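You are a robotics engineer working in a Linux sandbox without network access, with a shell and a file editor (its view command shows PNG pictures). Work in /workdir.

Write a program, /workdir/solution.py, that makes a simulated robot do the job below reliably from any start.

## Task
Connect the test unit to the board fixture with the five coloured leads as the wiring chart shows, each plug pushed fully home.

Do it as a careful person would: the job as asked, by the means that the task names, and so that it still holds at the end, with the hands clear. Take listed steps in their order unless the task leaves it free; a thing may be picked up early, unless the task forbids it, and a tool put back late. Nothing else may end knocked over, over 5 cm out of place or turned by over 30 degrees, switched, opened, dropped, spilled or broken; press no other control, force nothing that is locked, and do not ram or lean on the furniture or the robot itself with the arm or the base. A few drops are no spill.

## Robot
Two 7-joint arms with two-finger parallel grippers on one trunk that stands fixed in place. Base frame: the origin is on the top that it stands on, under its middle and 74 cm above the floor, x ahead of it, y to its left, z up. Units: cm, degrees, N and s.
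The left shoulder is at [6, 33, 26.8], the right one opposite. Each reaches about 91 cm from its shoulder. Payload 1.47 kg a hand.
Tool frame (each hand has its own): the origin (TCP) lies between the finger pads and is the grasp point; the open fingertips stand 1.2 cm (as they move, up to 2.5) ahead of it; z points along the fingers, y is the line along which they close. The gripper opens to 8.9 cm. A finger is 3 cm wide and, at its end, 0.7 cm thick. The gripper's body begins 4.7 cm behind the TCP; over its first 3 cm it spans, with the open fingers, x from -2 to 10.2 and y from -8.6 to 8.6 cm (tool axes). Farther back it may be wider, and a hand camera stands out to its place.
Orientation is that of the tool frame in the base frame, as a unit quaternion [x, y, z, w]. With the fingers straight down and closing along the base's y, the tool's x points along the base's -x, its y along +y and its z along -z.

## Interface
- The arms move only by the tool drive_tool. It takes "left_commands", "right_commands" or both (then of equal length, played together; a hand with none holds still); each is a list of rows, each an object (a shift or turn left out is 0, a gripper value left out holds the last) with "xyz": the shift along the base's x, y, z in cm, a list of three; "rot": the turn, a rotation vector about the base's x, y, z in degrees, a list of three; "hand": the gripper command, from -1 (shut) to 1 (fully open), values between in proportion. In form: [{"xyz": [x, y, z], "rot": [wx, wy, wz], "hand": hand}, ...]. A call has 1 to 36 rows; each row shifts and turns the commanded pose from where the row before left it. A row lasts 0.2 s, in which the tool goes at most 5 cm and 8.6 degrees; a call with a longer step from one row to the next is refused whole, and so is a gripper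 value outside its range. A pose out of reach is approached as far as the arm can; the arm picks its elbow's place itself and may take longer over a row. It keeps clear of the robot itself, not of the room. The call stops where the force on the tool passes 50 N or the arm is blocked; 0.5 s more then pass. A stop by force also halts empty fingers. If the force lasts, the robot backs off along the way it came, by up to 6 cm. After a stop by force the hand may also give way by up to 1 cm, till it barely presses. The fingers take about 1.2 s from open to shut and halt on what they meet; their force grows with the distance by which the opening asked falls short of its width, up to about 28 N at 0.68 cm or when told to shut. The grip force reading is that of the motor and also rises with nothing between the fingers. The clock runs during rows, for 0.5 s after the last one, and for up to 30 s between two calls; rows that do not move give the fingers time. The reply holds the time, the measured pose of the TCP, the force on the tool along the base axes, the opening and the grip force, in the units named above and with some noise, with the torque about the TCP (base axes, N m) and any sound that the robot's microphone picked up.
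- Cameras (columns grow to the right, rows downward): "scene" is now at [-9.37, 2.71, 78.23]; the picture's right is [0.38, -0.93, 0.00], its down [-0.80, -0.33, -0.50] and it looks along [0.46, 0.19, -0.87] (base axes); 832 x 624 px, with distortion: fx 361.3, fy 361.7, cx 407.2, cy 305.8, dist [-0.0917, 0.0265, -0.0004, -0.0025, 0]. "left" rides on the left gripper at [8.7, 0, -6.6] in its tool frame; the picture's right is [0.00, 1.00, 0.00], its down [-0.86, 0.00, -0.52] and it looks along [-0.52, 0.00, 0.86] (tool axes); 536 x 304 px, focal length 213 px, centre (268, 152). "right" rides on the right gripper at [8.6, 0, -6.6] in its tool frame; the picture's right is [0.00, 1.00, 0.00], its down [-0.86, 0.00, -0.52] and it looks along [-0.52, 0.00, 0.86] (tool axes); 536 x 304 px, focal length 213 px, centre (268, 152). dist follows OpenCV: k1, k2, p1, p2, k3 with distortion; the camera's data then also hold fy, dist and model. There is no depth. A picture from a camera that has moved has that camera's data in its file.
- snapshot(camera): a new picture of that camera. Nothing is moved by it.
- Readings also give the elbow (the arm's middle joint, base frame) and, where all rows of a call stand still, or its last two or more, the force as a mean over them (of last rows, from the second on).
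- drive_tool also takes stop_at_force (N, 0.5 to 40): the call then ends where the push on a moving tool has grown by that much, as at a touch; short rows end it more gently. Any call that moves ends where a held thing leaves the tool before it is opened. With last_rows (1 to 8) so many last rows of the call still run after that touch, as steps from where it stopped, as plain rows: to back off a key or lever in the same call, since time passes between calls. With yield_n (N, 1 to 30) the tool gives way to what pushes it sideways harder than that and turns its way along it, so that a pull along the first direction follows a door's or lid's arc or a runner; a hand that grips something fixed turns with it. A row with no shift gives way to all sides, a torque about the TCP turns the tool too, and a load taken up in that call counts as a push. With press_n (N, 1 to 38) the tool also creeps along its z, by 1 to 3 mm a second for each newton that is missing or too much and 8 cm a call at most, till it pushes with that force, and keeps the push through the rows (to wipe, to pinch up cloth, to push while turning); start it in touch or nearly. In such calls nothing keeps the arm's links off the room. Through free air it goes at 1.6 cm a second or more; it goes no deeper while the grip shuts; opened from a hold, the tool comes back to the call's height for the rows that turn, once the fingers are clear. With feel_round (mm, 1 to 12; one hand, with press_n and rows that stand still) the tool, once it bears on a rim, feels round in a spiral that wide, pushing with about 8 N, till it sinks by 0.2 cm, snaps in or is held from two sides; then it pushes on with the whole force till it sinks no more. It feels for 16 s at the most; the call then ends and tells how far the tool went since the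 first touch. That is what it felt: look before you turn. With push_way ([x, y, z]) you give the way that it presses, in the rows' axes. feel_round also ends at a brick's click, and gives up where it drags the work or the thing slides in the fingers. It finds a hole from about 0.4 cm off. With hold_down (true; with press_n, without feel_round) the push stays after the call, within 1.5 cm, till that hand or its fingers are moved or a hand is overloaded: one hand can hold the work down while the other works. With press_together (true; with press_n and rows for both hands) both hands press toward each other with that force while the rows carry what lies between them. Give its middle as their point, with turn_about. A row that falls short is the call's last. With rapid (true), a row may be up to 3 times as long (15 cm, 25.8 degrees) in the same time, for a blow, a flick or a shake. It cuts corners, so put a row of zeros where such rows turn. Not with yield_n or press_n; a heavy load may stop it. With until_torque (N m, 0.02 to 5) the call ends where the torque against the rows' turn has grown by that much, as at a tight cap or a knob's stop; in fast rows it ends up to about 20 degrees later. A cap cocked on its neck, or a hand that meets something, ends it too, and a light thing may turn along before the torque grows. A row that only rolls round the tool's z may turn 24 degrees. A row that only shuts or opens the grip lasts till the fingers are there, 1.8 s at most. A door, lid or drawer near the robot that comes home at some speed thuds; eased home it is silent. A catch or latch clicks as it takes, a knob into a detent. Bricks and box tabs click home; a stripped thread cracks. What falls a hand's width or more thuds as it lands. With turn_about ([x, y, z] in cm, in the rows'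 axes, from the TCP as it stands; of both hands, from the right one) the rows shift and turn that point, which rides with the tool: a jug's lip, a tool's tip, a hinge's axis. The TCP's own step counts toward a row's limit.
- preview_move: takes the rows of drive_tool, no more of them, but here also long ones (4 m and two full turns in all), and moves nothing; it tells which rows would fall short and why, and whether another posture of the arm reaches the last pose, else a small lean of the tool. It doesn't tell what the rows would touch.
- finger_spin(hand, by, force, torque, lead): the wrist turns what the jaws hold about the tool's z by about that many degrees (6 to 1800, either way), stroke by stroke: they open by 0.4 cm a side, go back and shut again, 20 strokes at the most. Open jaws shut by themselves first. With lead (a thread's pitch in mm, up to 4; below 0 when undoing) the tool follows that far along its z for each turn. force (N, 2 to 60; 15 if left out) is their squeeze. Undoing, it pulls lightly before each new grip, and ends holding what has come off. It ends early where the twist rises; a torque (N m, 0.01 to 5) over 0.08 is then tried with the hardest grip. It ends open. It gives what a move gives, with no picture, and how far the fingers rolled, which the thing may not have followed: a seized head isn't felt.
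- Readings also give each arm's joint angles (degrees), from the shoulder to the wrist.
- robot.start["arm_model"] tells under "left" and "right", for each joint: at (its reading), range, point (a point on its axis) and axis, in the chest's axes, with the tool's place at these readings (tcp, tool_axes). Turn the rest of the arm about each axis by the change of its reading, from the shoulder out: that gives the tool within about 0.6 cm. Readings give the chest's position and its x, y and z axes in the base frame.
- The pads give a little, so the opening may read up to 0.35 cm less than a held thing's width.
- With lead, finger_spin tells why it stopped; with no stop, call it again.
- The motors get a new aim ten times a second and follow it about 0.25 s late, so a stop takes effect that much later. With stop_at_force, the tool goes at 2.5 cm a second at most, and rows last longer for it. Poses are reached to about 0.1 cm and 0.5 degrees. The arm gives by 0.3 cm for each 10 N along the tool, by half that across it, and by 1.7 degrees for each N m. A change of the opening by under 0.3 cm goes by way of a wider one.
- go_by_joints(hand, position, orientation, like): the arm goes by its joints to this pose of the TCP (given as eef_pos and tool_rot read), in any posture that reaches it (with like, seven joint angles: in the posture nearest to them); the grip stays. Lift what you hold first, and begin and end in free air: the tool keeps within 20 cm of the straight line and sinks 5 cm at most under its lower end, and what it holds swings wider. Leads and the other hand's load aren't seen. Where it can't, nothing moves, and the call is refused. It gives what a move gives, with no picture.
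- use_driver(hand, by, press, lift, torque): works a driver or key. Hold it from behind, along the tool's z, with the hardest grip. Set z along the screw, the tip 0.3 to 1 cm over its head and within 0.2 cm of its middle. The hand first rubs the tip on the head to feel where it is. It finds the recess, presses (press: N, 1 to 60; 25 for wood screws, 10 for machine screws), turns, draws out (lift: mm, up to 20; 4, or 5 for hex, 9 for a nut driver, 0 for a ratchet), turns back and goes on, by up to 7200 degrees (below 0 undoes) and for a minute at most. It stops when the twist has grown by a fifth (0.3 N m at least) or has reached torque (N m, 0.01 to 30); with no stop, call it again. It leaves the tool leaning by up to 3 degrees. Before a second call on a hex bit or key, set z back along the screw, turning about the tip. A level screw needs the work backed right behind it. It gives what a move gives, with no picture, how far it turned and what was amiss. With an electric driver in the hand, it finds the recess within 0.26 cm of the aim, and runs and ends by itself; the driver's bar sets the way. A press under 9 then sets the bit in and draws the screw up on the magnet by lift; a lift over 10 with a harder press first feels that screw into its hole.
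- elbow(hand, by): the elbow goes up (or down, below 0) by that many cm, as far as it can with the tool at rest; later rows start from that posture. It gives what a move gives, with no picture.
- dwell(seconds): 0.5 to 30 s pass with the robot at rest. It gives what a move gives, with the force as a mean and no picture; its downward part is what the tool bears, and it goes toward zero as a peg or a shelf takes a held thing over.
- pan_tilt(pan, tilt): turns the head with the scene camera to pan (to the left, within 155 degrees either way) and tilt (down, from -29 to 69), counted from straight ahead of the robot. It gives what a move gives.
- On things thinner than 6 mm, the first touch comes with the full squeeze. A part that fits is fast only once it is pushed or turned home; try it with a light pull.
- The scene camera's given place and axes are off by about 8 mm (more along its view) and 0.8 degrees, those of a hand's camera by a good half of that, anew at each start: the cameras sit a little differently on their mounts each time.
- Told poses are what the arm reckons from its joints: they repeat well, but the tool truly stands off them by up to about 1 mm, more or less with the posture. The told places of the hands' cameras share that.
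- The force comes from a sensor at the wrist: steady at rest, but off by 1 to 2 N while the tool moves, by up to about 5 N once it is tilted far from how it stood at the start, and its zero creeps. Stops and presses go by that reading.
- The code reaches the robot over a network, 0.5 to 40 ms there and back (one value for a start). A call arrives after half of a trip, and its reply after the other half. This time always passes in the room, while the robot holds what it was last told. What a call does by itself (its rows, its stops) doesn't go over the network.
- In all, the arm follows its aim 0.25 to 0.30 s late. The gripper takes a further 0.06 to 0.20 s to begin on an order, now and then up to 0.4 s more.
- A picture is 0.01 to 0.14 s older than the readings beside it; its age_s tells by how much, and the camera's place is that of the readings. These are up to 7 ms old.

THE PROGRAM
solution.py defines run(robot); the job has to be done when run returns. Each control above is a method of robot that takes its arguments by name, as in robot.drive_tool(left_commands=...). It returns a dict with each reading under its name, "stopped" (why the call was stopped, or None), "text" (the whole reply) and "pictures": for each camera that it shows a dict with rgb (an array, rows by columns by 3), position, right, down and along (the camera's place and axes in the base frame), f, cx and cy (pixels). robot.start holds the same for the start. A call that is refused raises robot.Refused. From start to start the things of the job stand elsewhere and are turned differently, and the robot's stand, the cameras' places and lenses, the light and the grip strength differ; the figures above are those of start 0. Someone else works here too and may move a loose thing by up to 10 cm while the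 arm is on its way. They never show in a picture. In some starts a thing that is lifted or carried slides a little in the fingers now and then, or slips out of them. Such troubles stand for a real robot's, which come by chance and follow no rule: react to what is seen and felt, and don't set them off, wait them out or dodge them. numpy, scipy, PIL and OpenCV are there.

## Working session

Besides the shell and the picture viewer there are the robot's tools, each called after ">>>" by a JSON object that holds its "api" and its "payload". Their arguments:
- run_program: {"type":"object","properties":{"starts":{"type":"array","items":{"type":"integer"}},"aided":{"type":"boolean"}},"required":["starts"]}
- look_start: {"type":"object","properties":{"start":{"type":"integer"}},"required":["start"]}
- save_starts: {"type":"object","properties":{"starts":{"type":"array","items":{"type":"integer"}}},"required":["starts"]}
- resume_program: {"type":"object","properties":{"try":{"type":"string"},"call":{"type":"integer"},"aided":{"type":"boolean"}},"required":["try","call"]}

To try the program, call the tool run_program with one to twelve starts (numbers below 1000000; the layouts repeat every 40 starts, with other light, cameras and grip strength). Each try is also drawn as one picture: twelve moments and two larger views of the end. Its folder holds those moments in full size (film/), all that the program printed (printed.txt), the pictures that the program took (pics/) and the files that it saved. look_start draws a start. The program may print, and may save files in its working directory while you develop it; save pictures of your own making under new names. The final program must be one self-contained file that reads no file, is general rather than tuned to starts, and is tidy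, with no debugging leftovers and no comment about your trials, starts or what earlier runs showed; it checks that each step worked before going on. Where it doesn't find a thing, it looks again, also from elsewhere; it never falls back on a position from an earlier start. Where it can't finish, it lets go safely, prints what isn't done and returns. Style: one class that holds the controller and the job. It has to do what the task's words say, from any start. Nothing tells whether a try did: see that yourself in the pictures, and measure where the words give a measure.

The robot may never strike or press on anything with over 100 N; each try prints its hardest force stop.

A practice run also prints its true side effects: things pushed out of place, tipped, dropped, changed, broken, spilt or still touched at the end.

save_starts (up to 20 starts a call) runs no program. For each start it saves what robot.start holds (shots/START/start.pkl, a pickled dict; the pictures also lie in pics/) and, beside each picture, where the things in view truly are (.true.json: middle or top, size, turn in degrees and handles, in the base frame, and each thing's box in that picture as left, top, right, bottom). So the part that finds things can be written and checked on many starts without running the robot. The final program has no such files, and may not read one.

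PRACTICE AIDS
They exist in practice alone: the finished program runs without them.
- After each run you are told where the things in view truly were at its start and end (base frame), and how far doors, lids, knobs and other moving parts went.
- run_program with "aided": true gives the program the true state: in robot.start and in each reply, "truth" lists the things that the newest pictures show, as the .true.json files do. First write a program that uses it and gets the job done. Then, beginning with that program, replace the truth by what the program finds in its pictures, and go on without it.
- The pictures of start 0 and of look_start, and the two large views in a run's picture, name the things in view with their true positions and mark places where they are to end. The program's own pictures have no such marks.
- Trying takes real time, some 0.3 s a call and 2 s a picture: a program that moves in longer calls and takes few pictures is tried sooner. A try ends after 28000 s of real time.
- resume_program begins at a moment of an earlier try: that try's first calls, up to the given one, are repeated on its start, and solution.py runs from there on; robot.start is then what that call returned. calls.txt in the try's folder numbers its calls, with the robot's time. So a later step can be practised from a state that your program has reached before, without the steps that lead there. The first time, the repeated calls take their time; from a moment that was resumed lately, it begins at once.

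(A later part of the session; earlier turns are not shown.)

```bash
cd /workdir/dev && cat p8_act.py
```

```text
    # ------------------------------------------------------------ handling

    def hover(self, hand, pose):
        """Bring the hand over a grasp. Returns what its camera shows there, or None."""
        above = raised(pose, HOVER_HEIGHT)
        if self.move(hand, raised(pose, HOVER_HEIGHT + 4), above, opening=GRASP_OPENING, rest=2):
            return self.study(self.look(hand), HOVER_HEIGHT + 8)
        return None

    def come_down(self, hand, pose):
        """Lower the hand to a pose by feel. Returns how far above it the hand stopped."""
        near = raised(pose, pose[2] + 1.8)
        if self.move(hand, raised(pose, np.clip(self.aim[hand][2], near[2], CARRY_HEIGHT)), near, step=2.0, rest=0):
            self.move(hand, pose, step=0.2, stop_at_force=4)
        return self.tool(hand)[0][2] - pose[2]

    def holds(self, hand):
        return abs(self.state[hand + "_opening"] - 2 * BODY_HALF) < 0.2

    def let_go(self, hand):
        self.grip(hand, GRASP_OPENING)

    def look_closely(self, hand, plug, pose):
        """The plug as it shows from right above its grasp, though it may have been moved, or None."""
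        view = self.hover(hand, pose)
        if view is None:
            return None
        layers, visible = self.lead_map(view, CABLE_RADIUS)
        self.layers = np.where(visible, layers, self.layers).astype(np.float32)
        seen = fit_lying(view, plug["colour"], plug["at"], [plug["heading"], plug["heading"] + 180])
        if seen["overlap"] < 0.65:
            nearby = [other for other in self.find_plugs(view, [plug["colour"]])
                      if np.linalg.norm(other["at"] - plug["at"]) < 13]
            seen = max(nearby + [seen], key=lambda other: other["overlap"])
        print("closeup", plug["colour"], self.bench(seen["at"]).round(2), round(wrap(seen["heading"] - self.yaw)), round(seen["overlap"], 2), round(overlaid(view, seen), 2))  # DEV
        if seen["overlap"] < 0.5:
            self.phantoms.append((plug["colour"], plug["at"]))
            return None
        return dict(plug, **seen, hidden=overlaid(view, seen))

    def line_up(self, plug):
        """Bring a hand over a plug. Returns the hand, the plug as seen from there, the grasp's style and its pose."""
        for _ in range(3):
            for hand, style, pose in self.grasps(plug):
                self.make_room(hand)
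                if self.reaches(hand, raised(pose, HOVER_HEIGHT + 4), pose, self.way_out(pose)):
                    break
            else:
                return None
            print("HANDLE", plug["colour"], plug["box"], self.bench(plug["at"])[:2].round(1), hand, style, self.state["t"])  # DEV
            seen = self.look_closely(hand, plug, pose)
            if seen is None or seen["hidden"] > 0.12 + 0.15 * self.setbacks(plug):
                return None
            pose = self.plug_grasp(seen, self.room(plug["colour"]), style)
            if (pose is not None and np.linalg.norm(seen["at"] - plug["at"]) < 2
                    and abs(wrap(seen["heading"] - plug["heading"])) < 20):
                return hand, seen, style, pose
            plug = seen
        return None

    def pick_up(self, hand, plug, style, pose):
        """Grasp a plug, and nothing else, and lift it. Returns its middle in the tool frame, or None."""
        self.come_down(hand, pose)
        place, axes = self.tool(hand)
        if (plug["at"] - place) @ axes[:, 2] > TIP_AHEAD + 0.3:
            return None
        self.grip(hand, 0)
        place, axes = self.tool(hand)
        roll = np.radians(abs(style[2]))
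        middle = (plug["at"] + UP * BODY_HALF * (np.cos(roll) + np.sin(roll) - 1) - place) @ axes * [1, 0, 1]
        view = self.study(self.look(hand), 9)
        caught = overlaid(view, dict(plug, at=place + axes @ middle, heading=self.aim[hand][3] + style[0]))
        print("caught", round(caught, 2), self.state[hand + "_opening"]) if caught > 0.15 or not self.holds(hand) else None  # DEV
        if not self.holds(hand) or caught > 0.22 + 0.06 * self.setbacks(plug):
            self.let_go(hand)
            return None
        clear = raised(self.aim[hand], self.aim[hand][2] + 1.0)
        back = clear - np.r_[1.5 * direction(plug["heading"]), 0, 0, 0]
        if self.clearance(back, plug) < 0:
            back = clear
        if self.carry(hand, clear, back, raised(back, CARRY_HEIGHT)):
            return middle
        self.come_down(hand, pose)
        self.let_go(hand)
        return None

    def carry(self, hand, *poses):
        """Take the held plug through the poses. False if its cable snags or it slips out."""
        return self.move(hand, *poses, step=1.5, rest=0, stop_at_force=SNAG_FORCE) and self.holds(hand)

    def holding(self, middle, place, heading, pitch):
        """The tool pose that holds a plug level, with its middle at a place."""
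        pose = np.r_[place, heading, pitch, 0.0]
        pose[:3] -= tool_axes(pose) @ middle
        return pose

    def socket_path(self, hand, plug, middle, pitch):
        """The poses on the way to the plug's socket; the last one has the plug home."""
        mouth, inward = self.socket(hand, plug["colour"], plug["box"])
        poses = [self.holding(middle, mouth + SAG * UP - inward * (BODY_LENGTH / 2 + out), bearing(inward), pitch)
                 for out in (6.5, PIN_LENGTH + 1.8, PIN_LENGTH + 1.2, 0)]
        poses[0][2] = poses[1][2] = CARRY_HEIGHT
        return poses

    def press(self, hand, inward, rows, **options):
        """Push the held plug toward its socket while the rows run. True if it snaps in."""
        self.drive(hand, rows, press_n=PUSH_FORCE, push_way=inward.tolist(), **options)
        return self.heard("snap")

    def rock(self, hand, mouth, inward, pitches):
        """Pitch the hand about the socket's mouth, pushing, until a plug that is held askew lines up and snaps in."""
        axis = np.cross(inward, UP)
        for goal in pitches:
            while abs(goal - self.aim[hand][4]) > 2:
                step = 3 * np.sign(goal - self.aim[hand][4])
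                before = self.aim[hand][4]
                if self.press(hand, inward, [{"rot": (axis * step / 2).tolist()}] * 2 + [{}],
                              turn_about=(mouth - self.aim[hand][:3]).tolist()):
                    return True
                print("  rock", round(self.aim[hand][4], 1), self.bench(self.aim[hand][:3]).round(2), self.state[hand + "_wrist_force"], self.state[hand + "_torque"], self.state["stopped"])  # DEV
                if abs(self.state[hand + "_wrist_force"][2]) > 20 or (self.aim[hand][4] - before) / step < 0.3:
                    break
        return False

    def push_home(self, hand, plug, path):
        """Feel the held plug into its socket and push until it snaps in; failing that, draw it out again."""
        mouth, inward = self.socket(hand, plug["colour"], plug["box"])
        snapped = self.press(hand, inward, [{}] * 5, feel_round=7)
        off = self.aim[hand][:3] - path[-1][:3]
        print("push", plug["colour"], plug["box"], "snap" if snapped else "NO", (self.bench(off + self.origin)).round(2), self.state[hand + "_opening"], self.state["t"])  # DEV
        if not snapped and -off @ inward < PIN_LENGTH - 0.4:
            self.look(hand)  # DEV
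            pitch = path[-1][4]
            snapped = self.rock(hand, mouth, inward, (pitch + 20, pitch - 8)[::1 if off[2] > -0.05 else -1])
            print("rocked", snapped, round(self.aim[hand][4] - pitch, 1))  # DEV
        if snapped and self.holds(hand):
            return True
        self.look(hand)  # DEV
        self.draw_out(hand, path)
        return False

    def draw_out(self, hand, path):
        """Draw the held plug straight out of its socket and take it back along its path."""
        inward, out = direction(path[-1][3]), self.aim[hand].copy()
        out[:3] += inward * ((path[1][:3] - out[:3]) @ inward)
        self.move(hand, out, step=0.4)
        self.carry(hand, path[1], path[0])

    def plug_in(self, hand, plug, path):
        """Carry the held plug to its socket and push it home. True if it snapped in there."""
        if not (self.carry(hand, self.way_out(self.aim[hand]), *path[:2]) and self.carry(hand, path[2])):
            return False
        return self.push_home(hand, plug, path)

    def put_down(self, hand, plug, middle, style):
        """Lay the held plug on an open piece of bench, trailing its cable; if that snags, wherever it has got to."""
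        room = self.room(plug["colour"])
        end, fixed = self.other_end(plug)
        spots = self.map_points(BODY_HALF)[::8, ::8].reshape(-1, 3)
        away = spots - (self.world(0, 14, 0) if end is None else end)
        span = np.linalg.norm(away[:, :2], axis=1)
        ways = away * [1, 1, 0] / (span[:, None] + 1e-6)
        merit = np.min([self.open_ground(spots + ways * along, room) for along in (-4, -2, 0, 2)], axis=0)
        merit -= 0.04 * np.abs(self.bench(spots)[:, 0] - (22 if plug["box"] else -22))
        merit -= 0.05 * np.maximum(LEAD_LENGTH - 14 - span, 0)
        merit -= (1.0 if fixed else 0.1) * np.maximum(span - (LEAD_LENGTH - (9 if fixed else 2)), 0)
        out = self.way_out(self.aim[hand])
        for index in np.argsort(-merit)[:800:8]:
            pose = self.holding(middle, spots[index], bearing(ways[index]) + style[0], style[1])
            if self.fits(hand, pose, plug) and self.reaches(hand, out, raised(pose, CARRY_HEIGHT), pose):
                print("put down at", self.bench(pose[:3]).round(1))  # DEV
                if self.carry(hand, out, raised(pose, CARRY_HEIGHT)):
                    self.come_down(hand, pose)
                    return
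                break
        for here in (self.aim[hand], out):
            pose = self.holding(middle, here[:3] * [1, 1, 0] + UP * BODY_HALF, here[3], style[1])
            if self.clearance(pose, plug) > 0:
                break
        print("put down here", self.bench(pose[:3]).round(1))  # DEV
        self.come_down(hand, pose)

    def finish_with(self, hand, plug, middle, style, seated):
        """Let go of a plug that is home and rise clear of the box; lay any other plug down."""
        if not seated and self.grip(hand, 0) > CABLE_RADIUS:
            self.put_down(hand, plug, middle, style)
        self.let_go(hand)
        if seated:
            self.plugged.add((plug["colour"], plug["box"]))
            back = self.aim[hand] + np.r_[0.8 * direction(self.yaw - 90) + 0.5 * UP, 0, 0, 0]
            self.move(hand, back, back + np.r_[4 * UP, 0, 0, 0], step=1.0, rest=0)

    def handle(self, plug, insert=True):
        """Pick a plug up and plug it in, or lay it in the open if that can't be done from this grasp."""
        ready = self.line_up(plug)
        middle = None if ready is None else self.pick_up(*ready)
        if middle is None:
            self.misses.append((plug["colour"], plug["at"]))
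            return
        hand, plug, style, _ = ready
        seated = False
        if insert and hand == self.plugging_hand(plug) and style[0] == 0 and style[1] >= 0:
            path = self.socket_path(hand, plug, middle, style[1])
            seated = self.reaches(hand, self.way_out(self.aim[hand]), *path) and self.plug_in(hand, plug, path)
        self.faults[plug["colour"], plug["box"]] += not seated
        self.finish_with(hand, plug, middle, style, seated)

    def rework(self, colour, box, gap, unplug=False):
        """Grasp a plug that stands out of its socket by a gap, and push it home or else unplug it."""
        hand, plug = HANDS[box], {"colour": colour, "box": box}
        middle = np.array([-GRASP_SETBACK, 0, 2.2])
        path = self.socket_path(hand, plug, middle, 0)
        pose = path[-1] - np.r_[gap * direction(path[-1][3]) + SAG * UP, 0, 0, 0]
        self.in_doubt = True
        self.make_room(hand)
        print("REWORK", colour, box, gap, unplug)  # DEV
        if self.move(hand, raised(pose, HOVER_HEIGHT), opening=GRASP_OPENING) and self.come_down(hand, pose) < 0.5:
            self.grip(hand, 0)
            self.look(hand)  # DEV
            self.plugged.discard((colour, box))
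            if unplug:
                self.draw_out(hand, path)
            seated = not unplug and self.holds(hand) and self.push_home(hand, plug, path)
            self.finish_with(hand, plug, middle, (0, 0, 0), seated)

    def pull_goal(self, hand, plug, pose):
        """Where to take a pinched cable so that the plug follows it toward open bench, or None.

        The cable is stiff: drawn along its length it pushes its other half ahead of it, so it is mostly
        taken sideways, as if the lead swung about its other end.
        """
        length = np.linalg.norm((pose[:3] - plug["at"])[:2])
        along = unit((pose[:3] - plug["at"]) * [1, 1, 0])
        across = np.cross(UP, along)
        follows = np.clip(1.3 - length / 20, 0.15, 0.9)
        room = self.room(plug["colour"])
        end, fixed = self.other_end(plug)
        n = self.bench(pose[:3])[1]
        options = []
        for back, aside in itertools.product((0, 2.5, 5, 8), (0, 3, -3, 6, -6, 9, -9)):
            swing = np.clip(-np.degrees(aside / max(LEAD_LENGTH - length, 1)), -20, 20)
            goal = pose + np.r_[back * along + aside * across + 1.5 * UP, swing, 0, 0]
            landing = plug["at"] + back * along + follows * aside * across
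            slack = np.inf if not fixed else LEAD_LENGTH - 8 - length - np.linalg.norm((goal[:3] - end)[:2])
            if back + abs(aside) > 4 and min(n, 8) <= self.bench(goal[:3])[1] <= max(n, 19):
                merit = np.mean([self.open_ground(landing + step * along, room) for step in (-1.5, 0, 1.5)])
                options.append((merit - 0.15 * back - 0.02 * abs(aside) + min(slack, 0), goal))
        ranked = sorted(options, key=lambda option: -option[0])[:8]
        return next((goal for _, goal in ranked if self.fits(hand, goal)), None)

    def pull_free(self, plug):
        """Pinch the cable of a plug that can't be grasped and draw the plug out. False if there is no way to."""
        if noted(self.pulls, plug) >= MOST_PULLS:
            return False
        for hand, pose in itertools.islice(self.cable_grasps(plug), 12):
            goal = self.pull_goal(hand, plug, pose)
            if goal is None:
                continue
            self.make_room(hand)
            if self.reaches(hand, raised(pose, HOVER_HEIGHT + 4), pose, goal):
                break
        else:
            return False
        print("PULL", plug["colour"], plug["box"], self.bench(plug["at"]).round(1), hand, self.bench(pose[:3]).round(1), self.bench(goal[:3]).round(1))  # DEV
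        self.pulls.append((plug["colour"], plug["at"]))
        if self.pinch_cable(hand, plug["colour"], pose):
            height = pose[2] + np.clip(0.55 * np.linalg.norm((pose[:3] - plug["at"])[:2]), 3, 9)
            if self.move(hand, raised(self.aim[hand], height), raised(goal, height), step=0.5, rest=0, stop_at_force=8):
                self.look(hand)  # DEV
                self.move(hand, goal, step=0.5, stop_at_force=8)
        else:
            self.spent_spots.append((plug["colour"], pose[:3] * [1, 1, 0]))
        self.let_go(hand)
        return True

    def pinch_cable(self, hand, colour, pose):
        """Look at a cable from above a pose, come down on it and shut the fingers. True if they hold a cable."""
        view = self.hover(hand, pose)
        if view is None:
            return False
        own = self.lead_map(view, CABLE_RADIUS)[0][COLOURS.index(colour)]
        strand = self.map_points(pose[2])[own > 0.5]
        strand = strand[np.linalg.norm(strand - pose[:3], axis=1) < 2.0]
        if len(strand) < 15:
            return False
        pose = np.r_[strand.mean(axis=0), pose[3:]]
        return self.clearance(pose) > 0 and self.come_down(hand, pose) < 0.2 and 0.05 < self.grip(hand, 0) < 0.6

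    def wipe(self, hand, pose, stroke):
        """Bring the shut fingertips down toward a pose and draw them along, bearing lightly on what they meet."""
        self.grip(hand, 0)
        if self.come_down(hand, pose) < 1.8:
            pressed = raised(self.aim[hand], max(self.aim[hand][2] - 0.3, pose[2]))
            self.look(hand)  # DEV
            self.move(hand, pressed, pressed + stroke, step=0.5, rest=0)
            self.look(hand)  # DEV
        self.move(hand, raised(self.aim[hand], CARRY_HEIGHT), opening=GRASP_OPENING)

    def sweep_out(self, plug):
        """Sweep a lead that lies along the boxes' faces out to where it can be grasped. False if there is no way to."""
        if noted(self.pulls, plug) >= MOST_PULLS:
            return False
        for hand, spot, pose in itertools.islice(self.sweeps(plug), 12):
            stroke = np.r_[(8.5 - self.bench(spot)[1]) * direction(self.yaw - 90), 0, 0, 0]
            self.make_room(hand)
            if self.reaches(hand, raised(pose, HOVER_HEIGHT + 4), pose, pose + stroke):
                break
        else:
            return False
        print("SWEEP", plug["colour"], plug["box"], self.bench(plug["at"]).round(1), hand, self.bench(pose[:3]).round(1), pose[5], self.state["t"])  # DEV
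        self.pulls.append((plug["colour"], plug["at"]))
        self.spent_spots.append((plug["colour"], spot))
        if self.move(hand, raised(pose, HOVER_HEIGHT + 4), raised(pose, HOVER_HEIGHT), opening=GRASP_OPENING):
            self.wipe(hand, pose, stroke)
        return True

    def roll_aside(self, plugs):
        """Part plugs that lie too close to be grasped: roll one over, under the shut fingertips, toward open bench."""
        options = []
        for plug, side in itertools.product(plugs, (90, -90)):
            way = direction(plug["heading"] + side)
            now, then = self.open_ground(plug["at"] + np.outer((0, 2), way), self.room(plug["colour"]))
            if self.bench(plug["at"] + 4 * way)[1] < BENCH_EDGE and self.setbacks(plug) < 4 * MOST_PULLS:
                merit = then - now - 0.5 * self.setbacks(plug)
                above = plug["at"] + 0.3 * way + (BODY_HALF + TIP_AHEAD + 0.3) * UP
                options += [(merit - 0.1 * (hand != HANDS[plug["box"]]), hand, plug, way,
                             np.r_[above, bearing(way) + flip, 0, 0]) for hand in HANDS for flip in (180, 0)]
        for _, hand, plug, way, pose in sorted(options, key=lambda option: -option[0]):
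            stroke = np.r_[4 * way, 0, 0, 0]
            if self.fits(hand, pose) and self.fits(hand, pose + stroke):
                self.make_room(hand)
                if self.reaches(hand, raised(pose, HOVER_HEIGHT + 4), pose, pose + stroke):
                    break
        else:
            return False
        print("ROLL", plug["colour"], plug["box"], self.bench(plug["at"]).round(1), hand, self.bench(way + self.origin).round(1))  # DEV
        self.pulls.append((plug["colour"], plug["at"]))
        seen = self.look_closely(hand, plug, pose)
        if seen is not None and np.linalg.norm(seen["at"] - plug["at"]) < 1:
            pose[:3] += seen["at"] - plug["at"]
            self.wipe(hand, raised(pose, pose[2] - 1.2), stroke)
        return True

    # ------------------------------------------------------------ the job

    def inspect(self):
        """Look closely at all the sockets, note which plugs are home, and push in any that stands out."""
        gaps = {}
        for box, hand in enumerate(HANDS):
            self.withdraw()
            self.move(hand, self.facing(self.bench(self.rows[hand][box][:3])[0], 3, 15), rest=2)
            view = self.study(self.look(hand), 20)
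            gaps.update({(colour, box): self.standing_out(view, colour, box) for colour in COLOURS})
        self.plugged = {end for end, gap in gaps.items() if gap is not None and gap < 0.35}
        self.in_doubt = False
        for (colour, box), gap in gaps.items():
            if gap is not None and (colour, box) not in self.plugged:
                self.rework(colour, box, gap)

    def move_other_end(self, plug, beyond):
        """Lay a lead's other plug in the open, unless it lies beyond this distance from the boxes. True if tried."""
        for other in self.loose:
            if (other is not plug and other["colour"] == plug["colour"] and other["graspable"]
                    and self.bench(other["at"])[1] < beyond and self.setbacks(other) < 2):
                self.handle(other, insert=False)
                return True
        return False

    def clear_corner(self, plug):
        """Get a plug away from the boxes' faces before other leads hang over it. True if tried."""
        u, n, _ = self.bench(plug["at"])
        if n > 9 or abs(u) > self.box_reach() + 3:
            return False
        if SWEEP_FIRST and self.sweep_out(plug): return True  # DEV
        return self.pull_free(plug) or self.sweep_out(plug) or not plug["graspable"] and self.move_other_end(plug, 9)

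    def uncover(self, plug):
        """Free a plug that only plugged-in leads cover: pull it out, or unplug one of them. True if tried."""
        ends = self.ends_over(plug)
        print("over", plug["colour"], plug["box"], ends)  # DEV
        if not ends or not self.plugged.issuperset(ends):
            return False
        if self.pull_free(plug):
            return True
        for end in ends:
            if end not in self.unplugged:
                self.unplugged.add(end)
                self.pulls.append((plug["colour"], plug["at"]))
                self.rework(*end, 0, unplug=True)
                return True
        return False

    def next_step(self):
        """Do the most useful thing for the leads as they lie now. False if there is nothing to be done."""
        ready, stuck, put_aside = [], [], []
        for plug in sorted(self.loose, key=self.urgency):
            plug["graspable"] = bool(self.grasps(plug))
            if not plug["graspable"] or noted(self.misses, plug) > noted(self.pulls, plug):
                stuck.append(plug)
            else:
                (put_aside if (plug["colour"], plug["box"]) in self.unplugged else ready).append(plug)
        print("STOCK", len(self.plugged), [(p["colour"], *self.bench(p["at"])[:2].round().astype(int).tolist(), round(p["overlap"], 2), p["graspable"]) for p in self.loose])  # DEV
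        for plug in stuck:
            if self.clear_corner(plug) or self.uncover(plug):
                return True
        if not ready and any(self.pull_free(plug) for plug in stuck):
            return True
        for plug in ready + stuck + put_aside:
            if plug["graspable"] and self.setbacks(plug) < 3 * MOST_PULLS:
                self.handle(plug)
                return True
        return any(self.move_other_end(plug, BENCH_EDGE) for plug in stuck) or self.roll_aside(stuck)

    def connect(self):
        """Plug in end after end, until a close look shows all of them home."""
        idle = 0
        for _ in range(MOST_STEPS):
            if self.in_doubt or len(self.plugged) == 2 * len(COLOURS):
                self.inspect()
            if len(self.plugged) < 2 * len(COLOURS):
                self.take_stock()
                idle = 0 if self.next_step() else idle + 1
            elif not self.in_doubt:
                return
            if idle == 3:
                return

    def stand_clear(self):
        """Set down whatever a hand still holds, and take both hands up and away."""
        for hand in HANDS:
            if self.state[hand + "_opening"] < GRASP_OPENING - 0.4:
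                self.come_down(hand, raised(self.aim[hand], TIP_AHEAD + 0.3))
                self.let_go(hand)
        if self.rows:
            self.withdraw()

    def run(self):
        try:
            self.survey()
            self.connect()
        except Exception as trouble:
            print(_tb.format_exc())  # DEV
            print("Stopped:", trouble)
        self.stand_clear()
        undone = [f"the {colour} lead to the {BOXES[box]}" for colour in COLOURS for box in self.free_ends(colour)]
        print("Not connected: " + ", ".join(undone) if undone else "All five leads are connected as the chart shows.")
```

```bash
cd /workdir/dev && cat p1_base.py p5_class.py
```

```text
"""Connect the test unit to the board fixture with five leads, as the wiring chart shows.

Lengths are in cm, angles in degrees, forces in N. Bench coordinates are (u, n, z):
u runs along the socket faces, n points out of them, z is up.
"""
import collections
import itertools

import cv2
import numpy as np
from scipy import ndimage
from scipy.optimize import least_squares
from scipy.spatial.transform import Rotation

HANDS = ("right", "left")
BOXES = ("test unit", "board fixture")
COLOURS = ("red", "yellow", "green", "blue", "black")
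UP = np.array([0.0, 0.0, 1.0])

# The equipment.
SOCKET_PITCH, SOCKET_HEIGHT, SOCKET_RADIUS = 3.8, 4.0, 0.85
BOX_HALF_WIDTH, BOX_HEIGHT, BOX_DEPTH, BOARD_HEIGHT = 10.4, 8.3, 13.0, 12.5
BENCH_EDGE, FOOT_RADIUS = 28.3, 6.5
BODY_LENGTH, BODY_HALF, PIN_LENGTH, SLEEVE_LENGTH = 3.0, 0.65, 1.4, 1.0
CABLE_RADIUS, LEAD_LENGTH = 0.2, 46.0

# The grid on which the bench top is mapped.
MAP_STEP = 0.15
MAP_U, MAP_N = np.arange(-62, 62, MAP_STEP), np.arange(-5, 32, MAP_STEP)

# The gripper.
FULL_OPENING, TIP_AHEAD, FINGER_HALF = 8.9, 2.5, 1.5
GRASP_OPENING, GRASP_SETBACK, SAG = 2.2, 0.6, 0.12
CARRY_HEIGHT, HOVER_HEIGHT = 8.8, 12.0
PUSH_FORCE, SNAG_FORCE = 18, 10
MOST_STEPS, MOST_PULLS = 48, 4
# The upper arm leans back no further than this, so that the elbow stays off the partition.
LEAN_BACK = -36


# ---------------------------------------------------------------- geometry

def unit(v):
    return np.asarray(v, float) / np.linalg.norm(v)


def wrap(angle):
    return (angle + 180.0) % 360.0 - 180.0


def direction(yaw):
    return np.array([np.cos(np.radians(yaw)), np.sin(np.radians(yaw)), 0.0])


def bearing(v):
    return np.degrees(np.arctan2(v[1], v[0]))


def turn(vector):
    return Rotation.from_rotvec(vector, degrees=True).as_matrix()


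def turn_between(start, end):
    return Rotation.from_matrix(end @ start.T).as_rotvec(degrees=True)


def tool_axes(pose):
    """The tool's axes for a pose (x, y, z, heading, pitch, roll).

    The fingers point down and the camera, behind them, looks toward the heading.
    Pitch swings the fingertips toward the heading, roll swings them to its left.
    """
    heading, pitch, roll = pose[3:]
    return Rotation.from_euler("ZXY", [heading, roll, -pitch], degrees=True).as_matrix() * [-1, 1, -1]


def tool_pose(place, axes, near_heading):
    heading, roll, pitch = Rotation.from_matrix(axes * [-1, 1, -1]).as_euler("ZXY", degrees=True)
    return np.r_[place, near_heading + wrap(heading - near_heading), -pitch, roll]


def arm_chain(model, joints):
    """The tool's place and axes, and each joint's point and axis, in the chest's frame."""
    rotation, shift = np.eye(3), np.zeros(3)
    points, axes = [], []
    for point, axis, change in zip(model["point"], model["axis"], joints - model["at"]):
        points.append(rotation @ point + shift)
        axes.append(rotation @ axis)
        step = cv2.Rodrigues(axis * np.radians(change))[0]
        shift = rotation @ (point - step @ point) + shift
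        rotation = rotation @ step
    return rotation @ model["tcp"] + shift, rotation @ model["tool_axes"].T, np.array(points), np.array(axes)


def arm_posture(model, place, axes):
    """Joint angles for a tool pose with the elbow over the line from shoulder to wrist, or None."""
    azimuth = bearing(place - model["point"][0])
    sense = np.sign(model["axis"][0][2])
    joints = np.array([sense * azimuth, 10.0, 0.0, 100.0, 0.0, 70.0, sense * wrap(azimuth - bearing(axes[:, 0]))])
    free = [0, 1, 3, 4, 5, 6]
    for _ in range(40):
        tcp, now, points, pivots = arm_chain(model, joints)
        error = np.r_[place - tcp, 20 * np.radians(turn_between(now, axes))]
        if np.linalg.norm(error) < 0.02:
            inside = (joints > model["range"][:, 0] + 4) & (joints < model["range"][:, 1] - 4)
            return joints if inside.all() and joints[1] > LEAN_BACK else None
        jacobian = np.hstack([np.cross(pivots, tcp - points), 20 * pivots]).T[:, free]
        step = np.degrees(np.linalg.solve(jacobian.T @ jacobian + np.eye(6), jacobian.T @ error))
        joints[free] += step * min(1.0, 25 / np.abs(step).max())
    return None


# ---------------------------------------------------------------- cameras

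def corrected(picture, mount):
    """The picture with its camera shifted, turned and refocused by the seven numbers in mount."""
    told = np.stack([picture["right"], picture["down"], picture["along"]], axis=1)
    scale = 1 + mount[6] / 100
    return {"rgb": picture["rgb"], "told": picture, "at": picture["position"] + told @ mount[:3],
            "axes": told @ turn(mount[3:6]), "dist": picture.get("dist"),
            "focal": np.array([picture["f"], picture.get("fy", picture["f"])]) * scale,
            "centre": np.array([picture["cx"], picture["cy"]]) - 0.5}


def project(view, points):
    local = (np.asarray(points, float) - view["at"]) @ view["axes"]
    flat = local[..., :2] / np.maximum(local[..., 2:], 1e-3)
    if view["dist"] is not None:
        k1, k2, p1, p2, k3 = view["dist"]
        flat = np.clip(flat, -3, 3)
        x, y = flat[..., 0], flat[..., 1]
        r2 = x * x + y * y
        radial = 1 + r2 * (k1 + r2 * (k2 + r2 * k3))
        flat = np.stack([x * radial + 2 * p1 * x * y + p2 * (r2 + 2 * x * x),
                         y * radial + p1 * (r2 + 2 * y * y) + 2 * p2 * x * y], axis=-1)
    return flat * view["focal"] + view["centre"]


def in_picture(view, pixels, margin=0):
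    height, width = view["rgb"].shape[:2]
    return ((pixels >= margin) & (pixels <= np.array([width, height]) - 1 - margin)).all(axis=-1)


def slide_to_height(view, points, height):
    """Move points along their lines of sight to the given height."""
    rays = points - view["at"]
    return view["at"] + rays * ((height - view["at"][2]) / rays[..., 2:])


def plane_grid(origin, across, down, xs, ys):
    return origin + xs[None, :, None] * across + ys[:, None, None] * down


def sample(image, pixels):
    pixels = np.clip(pixels, -1e4, 1e4).astype(np.float32)
    return cv2.remap(image, pixels[..., 0], pixels[..., 1], cv2.INTER_LINEAR, borderMode=cv2.BORDER_REPLICATE)


def grey(view):
    return cv2.cvtColor(view["rgb"], cv2.COLOR_RGB2GRAY).astype(np.float32)


# ---------------------------------------------------------------- sockets

def socket_places(row):
    """The five socket mouths of a row, given as its middle's x, y, z and the yaw of its line."""
    return row[:3] + np.outer(np.arange(-2, 3) * SOCKET_PITCH, direction(row[3]))


def socket_scores(view, middle, yaw, half_width, half_height, step):
    """How well each point of an upright plane matches a socket's dark disc. Returns points and scores."""
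    rim = int(round(1.25 / step))
    wide, high = int(half_width / step) + rim, int(half_height / step) + rim
    points = plane_grid(middle, direction(yaw), UP, np.arange(-wide, wide + 1) * step,
                        np.arange(-high, high + 1) * step)
    pixels = project(view, points)
    patch = np.log(sample(grey(view), pixels) + 8)
    radius = np.hypot(*np.mgrid[-rim:rim + 1, -rim:rim + 1]) * step
    disc = np.clip((radius - SOCKET_RADIUS) / 0.2 + 0.5, 0, 1).astype(np.float32)
    scores = cv2.matchTemplate(patch, disc, cv2.TM_CCOEFF_NORMED)
    whole = ndimage.minimum_filter(in_picture(view, pixels), 2 * rim + 1)[rim:-rim, rim:-rim]
    return points[rim:-rim, rim:-rim], np.where(whole, scores, 0)


def find_rows(view, middle, yaw):
    """Rows of five sockets near an upright plane, best first."""
    points, scores = socket_scores(view, middle, yaw, 45, 10, 0.1)
    peaks = (scores > 0.62) & (scores == ndimage.maximum_filter(scores, 15))
    spots, merit = slide_to_height(view, points[peaks], SOCKET_HEIGHT), scores[peaks]
    found = []
    for first, last in itertools.combinations(spots, 2):
        if abs(np.linalg.norm(last - first) / (4 * SOCKET_PITCH) - 1) > 0.05:
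            continue
        gaps = np.linalg.norm(np.linspace(first, last, 5)[:, None] - spots, axis=2)
        if gaps.min(axis=1).max() < 0.45:
            line = yaw + (bearing(last - first) - yaw + 90) % 180 - 90
            found.append((merit[gaps.argmin(axis=1)].mean(), np.r_[(first + last) / 2, line]))
    rows = []
    for score, row in sorted(found, key=lambda item: -item[0]):
        if score > 0.72 and all(np.linalg.norm(row[:2] - other[:2]) > 1.8 * BOX_HALF_WIDTH for other in rows):
            rows.append(row)
    return rows


def socket_pixel(view, place, yaw, reach):
    """Where the socket expected at a place shows in the picture, or None if it is hidden."""
    points, scores = socket_scores(view, place, yaw, reach, reach, 0.04)
    i, j = np.unravel_index(scores.argmax(), scores.shape)
    if scores[i, j] < 0.8 or not (0 < i < scores.shape[0] - 1 and 0 < j < scores.shape[1] - 1):
        return None
    top = scores[i - 1:i + 2, j - 1:j + 2]
    if top.min() <= 0:
        return None
    spot = points[i, j].copy()
    for line, way in ((top[:, 1], UP), (top[1], direction(yaw))):
        spot += way * 0.02 * (line[0] - line[2]) / min(line[0] - 2 * line[1] + line[2], -1e-6)
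    return project(view, spot)


def adjust(sightings, mount, rows):
    """Fit a hand camera's mounting error and the socket rows to all sightings of the sockets."""
    start = np.r_[mount, np.ravel(rows)]

    def misfit(x):
        now = x[7:].reshape(-1, 4)
        places = np.array([socket_places(row) for row in now])
        errors = [(project(corrected(picture, x[:7]), places[boxes, sockets]) - pixels).ravel() / 0.3
                  for picture, boxes, sockets, pixels in sightings]
        return np.concatenate(errors + [x[:3] / 0.5, x[3:6] / 0.5, [x[6] / 0.3], (now[:, 2] - SOCKET_HEIGHT) / 0.05,
                                        (x[7:] - start[7:]) / 10])

    fit = least_squares(misfit, start, loss="soft_l1", f_scale=2.0)
    return fit.x[:7], fit.x[7:].reshape(-1, 4)


def lead_line(view):
    """The middle and the yaw of the bundle of leads in the head camera's picture, or None."""
    points = plane_grid(np.array([-20.0, -80.0, 0.3]), np.array([0.0, 1, 0]), np.array([1.0, 0, 0]),
                        np.arange(0, 160, 0.2), np.arange(0, 120, 0.2))
    pixels = project(view, points)
    top = np.log(sample(view["rgb"], pixels).astype(np.float32) + 10)
    tint = top - top.mean(axis=2, keepdims=True)
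    ground = cv2.medianBlur(np.clip(tint * 100 + 128, 0, 255).astype(np.uint8), 21)
    stands_out = np.linalg.norm(tint - (ground - 128.0) / 100, axis=2) > 0.2
    labels, _ = ndimage.label(stands_out & in_picture(view, pixels), np.ones((3, 3)))
    strands = []
    for index, box in enumerate(ndimage.find_objects(labels), 1):
        spots = points[box][labels[box] == index]
        if len(spots) < 150:
            continue
        way = np.linalg.svd(spots - spots.mean(axis=0), full_matrices=False)[2][0]
        length = np.ptp(spots @ way)
        if 25 < length < 70 and len(spots) * 0.04 < 2.2 * length and np.linalg.norm(spots.mean(axis=0)) < 65:
            strands.append((spots.mean(axis=0), way * np.sign(way @ spots.mean(axis=0)), len(spots)))
    if not strands:
        return None
    middles, ways, sizes = (np.array(column) for column in zip(*strands))
    return np.average(middles, axis=0, weights=sizes) * [1, 1, 0], bearing(sizes @ ways)


class LeadJob:
    """Finds the sockets, reads the chart, and plugs in the leads one end at a time."""

    def __init__(self, robot):
        self.robot = robot
        self.state = robot.start
        self.model = {hand: {key: np.array(value, float) for key, value in robot.start["arm_model"][hand].items()}
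                      for hand in HANDS}
        self.chest = np.array(robot.start["chest position"])
        self.aim = {}
        for hand in HANDS:
            self.take_aim(hand)
        self.mount = {hand: np.zeros(7) for hand in HANDS}
        self.sightings = {hand: [] for hand in HANDS}
        self.rows = {}
        self.origin, self.yaw = np.zeros(3), 0.0
        self.wiring = {}
        self.plugged, self.unplugged, self.in_doubt = set(), set(), False
        self.loose, self.layers, self.map_range = [], None, None
        self.misses, self.pulls, self.phantoms, self.spent_spots = [], [], [], []
        self.faults = collections.Counter()

    # ------------------------------------------------------------ frames

    def world(self, u, n, z):
        return self.origin + u * direction(self.yaw) + n * direction(self.yaw - 90) + z * UP

    def bench(self, points):
        return (points - self.origin) @ np.stack([direction(self.yaw), direction(self.yaw - 90), UP], axis=1)

    def facing(self, u, n, z, swing=0.0, pitch=0.0):
        """A tool pose, given in bench coordinates, that looks at the socket faces."""
        return np.r_[self.world(u, n, z), self.yaw + 90 + swing, pitch, 0.0]

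    def home(self, hand):
        return self.facing(-21 if hand == "right" else 21, 18.5, 24)

    # ------------------------------------------------------------ motion

    def tool(self, hand):
        return np.array(self.state[hand + "_eef_pos"]), Rotation.from_quat(self.state[hand + "_tool_rot"]).as_matrix()

    def take_aim(self, hand):
        """Take the measured pose for the commanded one, its heading wound as the wrist joint is."""
        place, axes = self.tool(hand)
        wrist = self.state[hand + "_joint angles"][6] * np.sign(self.model[hand]["axis"][0][2])
        self.aim[hand] = tool_pose(place, axes, self.neutral_heading(hand, place) - wrist)

    def neutral_heading(self, hand, place):
        return bearing(place - self.chest - self.model[hand]["point"][0]) + 180

    def posture(self, hand, pose):
        return arm_posture(self.model[hand], pose[:3] - self.chest, tool_axes(pose))

    def rows_through(self, hand, poses, step, angle):
        """Rows that lead through the poses in straight lines."""
        rows, last = [], self.aim[hand]
        for pose in poses:
            pose = np.array(pose, float)
            neutral = self.neutral_heading(hand, pose[:3])
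            pose[3] = neutral + wrap(pose[3] - neutral)
            change = pose - last
            count = int(np.ceil(max(np.linalg.norm(change[:3]) / step, np.abs(change[3:]).sum() / angle, 1e-6)))
            for between in np.linspace(last, pose, count + 1)[1:]:
                rows.append({"xyz": (between - last)[:3].tolist(),
                             "rot": turn_between(tool_axes(last), tool_axes(between)).tolist()})
                last = between
        return rows

    def reaches(self, hand, *poses):
        rows = self.rows_through(hand, poses, 30, 45)
        return "every row is in reach" in self.robot.preview_move(**{hand + "_commands": rows})["text"]

    def drive(self, hand, rows, **options):
        self.state = self.robot.drive_tool(**{hand + "_commands": rows}, **options)
        self.take_aim(hand)
        self.in_doubt |= self.heard("pop")

    def heard(self, sound):
        return any(line.startswith("heard") and sound in line for line in self.state["text"].splitlines())

    def move(self, hand, *poses, opening=None, step=4.5, rest=1, **options):
        """Drive through the poses. True if the tool was not stopped and arrived."""
        rows = self.rows_through(hand, poses, step, 8.3)
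        if opening is not None:
            rows[0]["hand"] = 2 * opening / FULL_OPENING - 1
        rows += [{}] * rest
        for first in range(0, len(rows), 36):
            self.drive(hand, rows[first:first + 36], **options)
            if self.state["stopped"]:
                return False
        return self.is_at(hand, poses[-1])

    def is_at(self, hand, pose):
        return np.linalg.norm(self.aim[hand][:3] - pose[:3]) < 0.7

    def grip(self, hand, opening):
        """Open or shut the fingers where they stand. Returns the opening that they reach."""
        self.move(hand, self.aim[hand], opening=opening, rest=2)
        return self.state[hand + "_opening"]

    def go_home(self, hand):
        """Lift the empty hand clear of everything and take it, in its plain posture, to where it overlooks the bench."""
        home = self.home(hand)
        if self.is_at(hand, home):
            return
        if self.aim[hand][2] < 16:
            above = raised(self.aim[hand], max(self.aim[hand][2], 10.5))
            self.move(hand, above, self.way_out(above, 17), rest=0)
        arrived = self.move(hand, home, opening=FULL_OPENING)
        if not arrived or abs(self.state[hand + "_joint angles"][2]) > 18:
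            self.settle(hand, home)

    def way_out(self, pose, height=CARRY_HEIGHT):
        """The pose lifted to a height and moved clear of the boxes' faces."""
        out = raised(pose, height)
        out[:3] += max(8 - self.bench(out[:3])[1], 0) * direction(self.yaw - 90)
        return out

    def withdraw(self):
        for hand in sorted(HANDS, key=lambda hand: self.aim[hand][2]):
            self.go_home(hand)

    def make_room(self, hand):
        """Take the other hand out of this one's way."""
        other, parked = ("left", self.facing(36, 16, 28)) if hand == "right" else ("right", self.facing(-27, 42, 28))
        if not self.is_at(other, parked):
            self.withdraw()
            self.move(other, parked, rest=0)

    def settle(self, hand, pose):
        """Go to a pose in free air and bring the arm into its plain posture there."""
        joints = self.posture(hand, pose)
        if joints is not None:
            try:
                self.state = self.robot.go_by_joints(
                    hand=hand, position=pose[:3].tolist(), like=joints.tolist(),
                    orientation=Rotation.from_matrix(tool_axes(pose)).as_quat().tolist())
                self.take_aim(hand)
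            except self.robot.Refused:
                pass
        return self.is_at(hand, pose) or self.move(hand, pose)

    def look(self, camera):
        picture = self.robot.snapshot(camera=camera)["pictures"][camera]
        view = corrected(picture, self.mount.get(camera, np.zeros(7)))
        if camera in HANDS:
            view.update(tool=self.tool(camera), opening=self.state[camera + "_opening"])
        return view

    # ------------------------------------------------------------ finding the boxes

    def find_bench(self):
        """Place the bench frame roughly, from the bundle of leads that lies along the boxes."""
        line = lead_line(corrected(self.robot.start["pictures"]["scene"], np.zeros(7)))
        for pan, tilt in ((0, 60), (30, 55), (-30, 55), (10, 45)):
            if line is not None:
                break
            self.state = self.robot.pan_tilt(pan=pan, tilt=tilt)
            line = lead_line(self.look("scene"))
        if line is None:
            raise RuntimeError("the leads are nowhere to be seen")
        self.yaw = line[1]
        self.origin = line[0] - 17 * direction(self.yaw - 90)

    def find_boxes(self):
        """Look for the two rows of sockets and lay the bench frame through them."""
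        for u, n, z, swing in ((-8, 24, 28, 0), (-8, 16, 28, 0), (-12, 30, 30, 0), (-20, 22, 30, -25), (-4, 22, 22, 15)):
            self.settle("right", self.facing(u, n, z, swing, 12))
            view = self.look("right")
            for guess in (0, -6, 6):
                rows = find_rows(view, self.world(0, guess, SOCKET_HEIGHT), self.yaw)[:2]
                if len(rows) == 2:
                    rows.sort(key=lambda row: self.bench(row[:3])[0])
                    self.rows = {hand: np.array(rows) for hand in HANDS}
                    self.lay_frame(rows)
                    return
        raise RuntimeError("the sockets are nowhere to be seen")

    def lay_frame(self, rows):
        self.origin = (rows[0][:3] + rows[1][:3]) / 2 * [1, 1, 0]
        self.yaw = bearing(rows[1][:3] - rows[0][:3])

    def sight_sockets(self, hand, view, reach):
        """Note where the sockets show in a picture and refit the hand's camera to all such notes."""
        seen = []
        for box, row in enumerate(self.rows[hand]):
            for socket, place in enumerate(socket_places(row)):
                if np.linalg.norm(place - view["at"]) < 50 and in_picture(view, project(view, place), 10):
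                    pixel = socket_pixel(view, place, row[3], reach)
                    if pixel is not None:
                        seen.append((box, socket, pixel))
        if len(seen) < 2:
            return 0
        self.sightings[hand].append((view["told"], *(np.array(column) for column in zip(*seen))))
        self.mount[hand], self.rows[hand] = adjust(self.sightings[hand], self.mount[hand], self.rows[hand])
        return len(seen)

    def calibrate(self, hand):
        """View the nearer box's sockets from several sides. Returns the readings of its labels."""
        box = HANDS.index(hand)
        middle = self.bench(self.rows[hand][box][:3])[0]
        inward = 1 if hand == "right" else -1
        self.sight_sockets(hand, self.look(hand), 1.6)
        pictures = []
        for u, n, z, swing, pitch in ((0, 5, 12, 0, 35), (-4, 5, 14, -35 * inward, 15), (6, 5, 14, 35 * inward, 15),
                                      (0, 4, 12, 0, 0)):
            if self.move(hand, self.facing(middle + inward * u, n, z, swing, pitch), rest=2):
                view = self.look(hand)
                if self.sight_sockets(hand, view, 1.4):
                    pictures.append(view["told"])
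        self.go_home(hand)
        if not pictures:
            raise RuntimeError("the sockets can't be seen from close by")
        return [socket_labels(corrected(picture, self.mount[hand]), self.rows[hand][box]) for picture in pictures]

    def read_chart(self, labels):
        """Find each lead's two sockets by matching what the chart says with the boxes' labels.

        Each entry is taken from the view that shows it best; one that no view shows gets the socket left over.
        """
        likeness = np.zeros((len(BOXES), len(COLOURS), len(COLOURS)))
        for pose in ((30, 4, 27, -15, 48), (36, -6, 35, 0, 27), (24, 6, 30, -35, 46), (26, 8, 28, -5, 45),
                     (38, 6, 30, -10, 38), (20, 14, 30, -20, 42)):
            self.move("left", self.facing(*pose), rest=2)
            for known, column, readings in zip(likeness, chart_entries(self.look("left")), labels):
                match = np.max([column @ reading.T for reading in readings], axis=0)
                clearer = match.max(axis=1) > np.maximum(known.max(axis=1), 0.55)
                known[clearer] = match[clearer]
            sockets, margins = zip(*map(pair_up, likeness))
            print("chart", sockets, np.round(margins, 2), likeness.max(axis=2).round(2).tolist())  # DEV
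            if likeness.any(axis=2).all() and min(margins) > 0.25:
                break
        if min(margins) < 0.1:
            raise RuntimeError("the wiring chart can't be read")
        self.wiring = dict(zip(COLOURS, zip(*sockets)))

    def survey(self):
        """Find the sockets, measure them with both hands' cameras, and read the chart."""
        self.find_bench()
        self.find_boxes()
        self.move("right", self.home("right"))
        high = self.aim["left"].copy()
        high[2] = max(high[2], 42)
        self.move("left", high)
        self.settle("left", self.home("left") + [0, 0, 16, 0, 0, 0])
        self.move("left", self.home("left"), rest=2)
        labels = [self.calibrate("right")]
        self.rows["left"] = self.rows["right"].copy()
        labels.append(self.calibrate("left"))
        self.lay_frame([self.rows["right"][0], self.rows["left"][1]])
        self.read_chart(labels)
```

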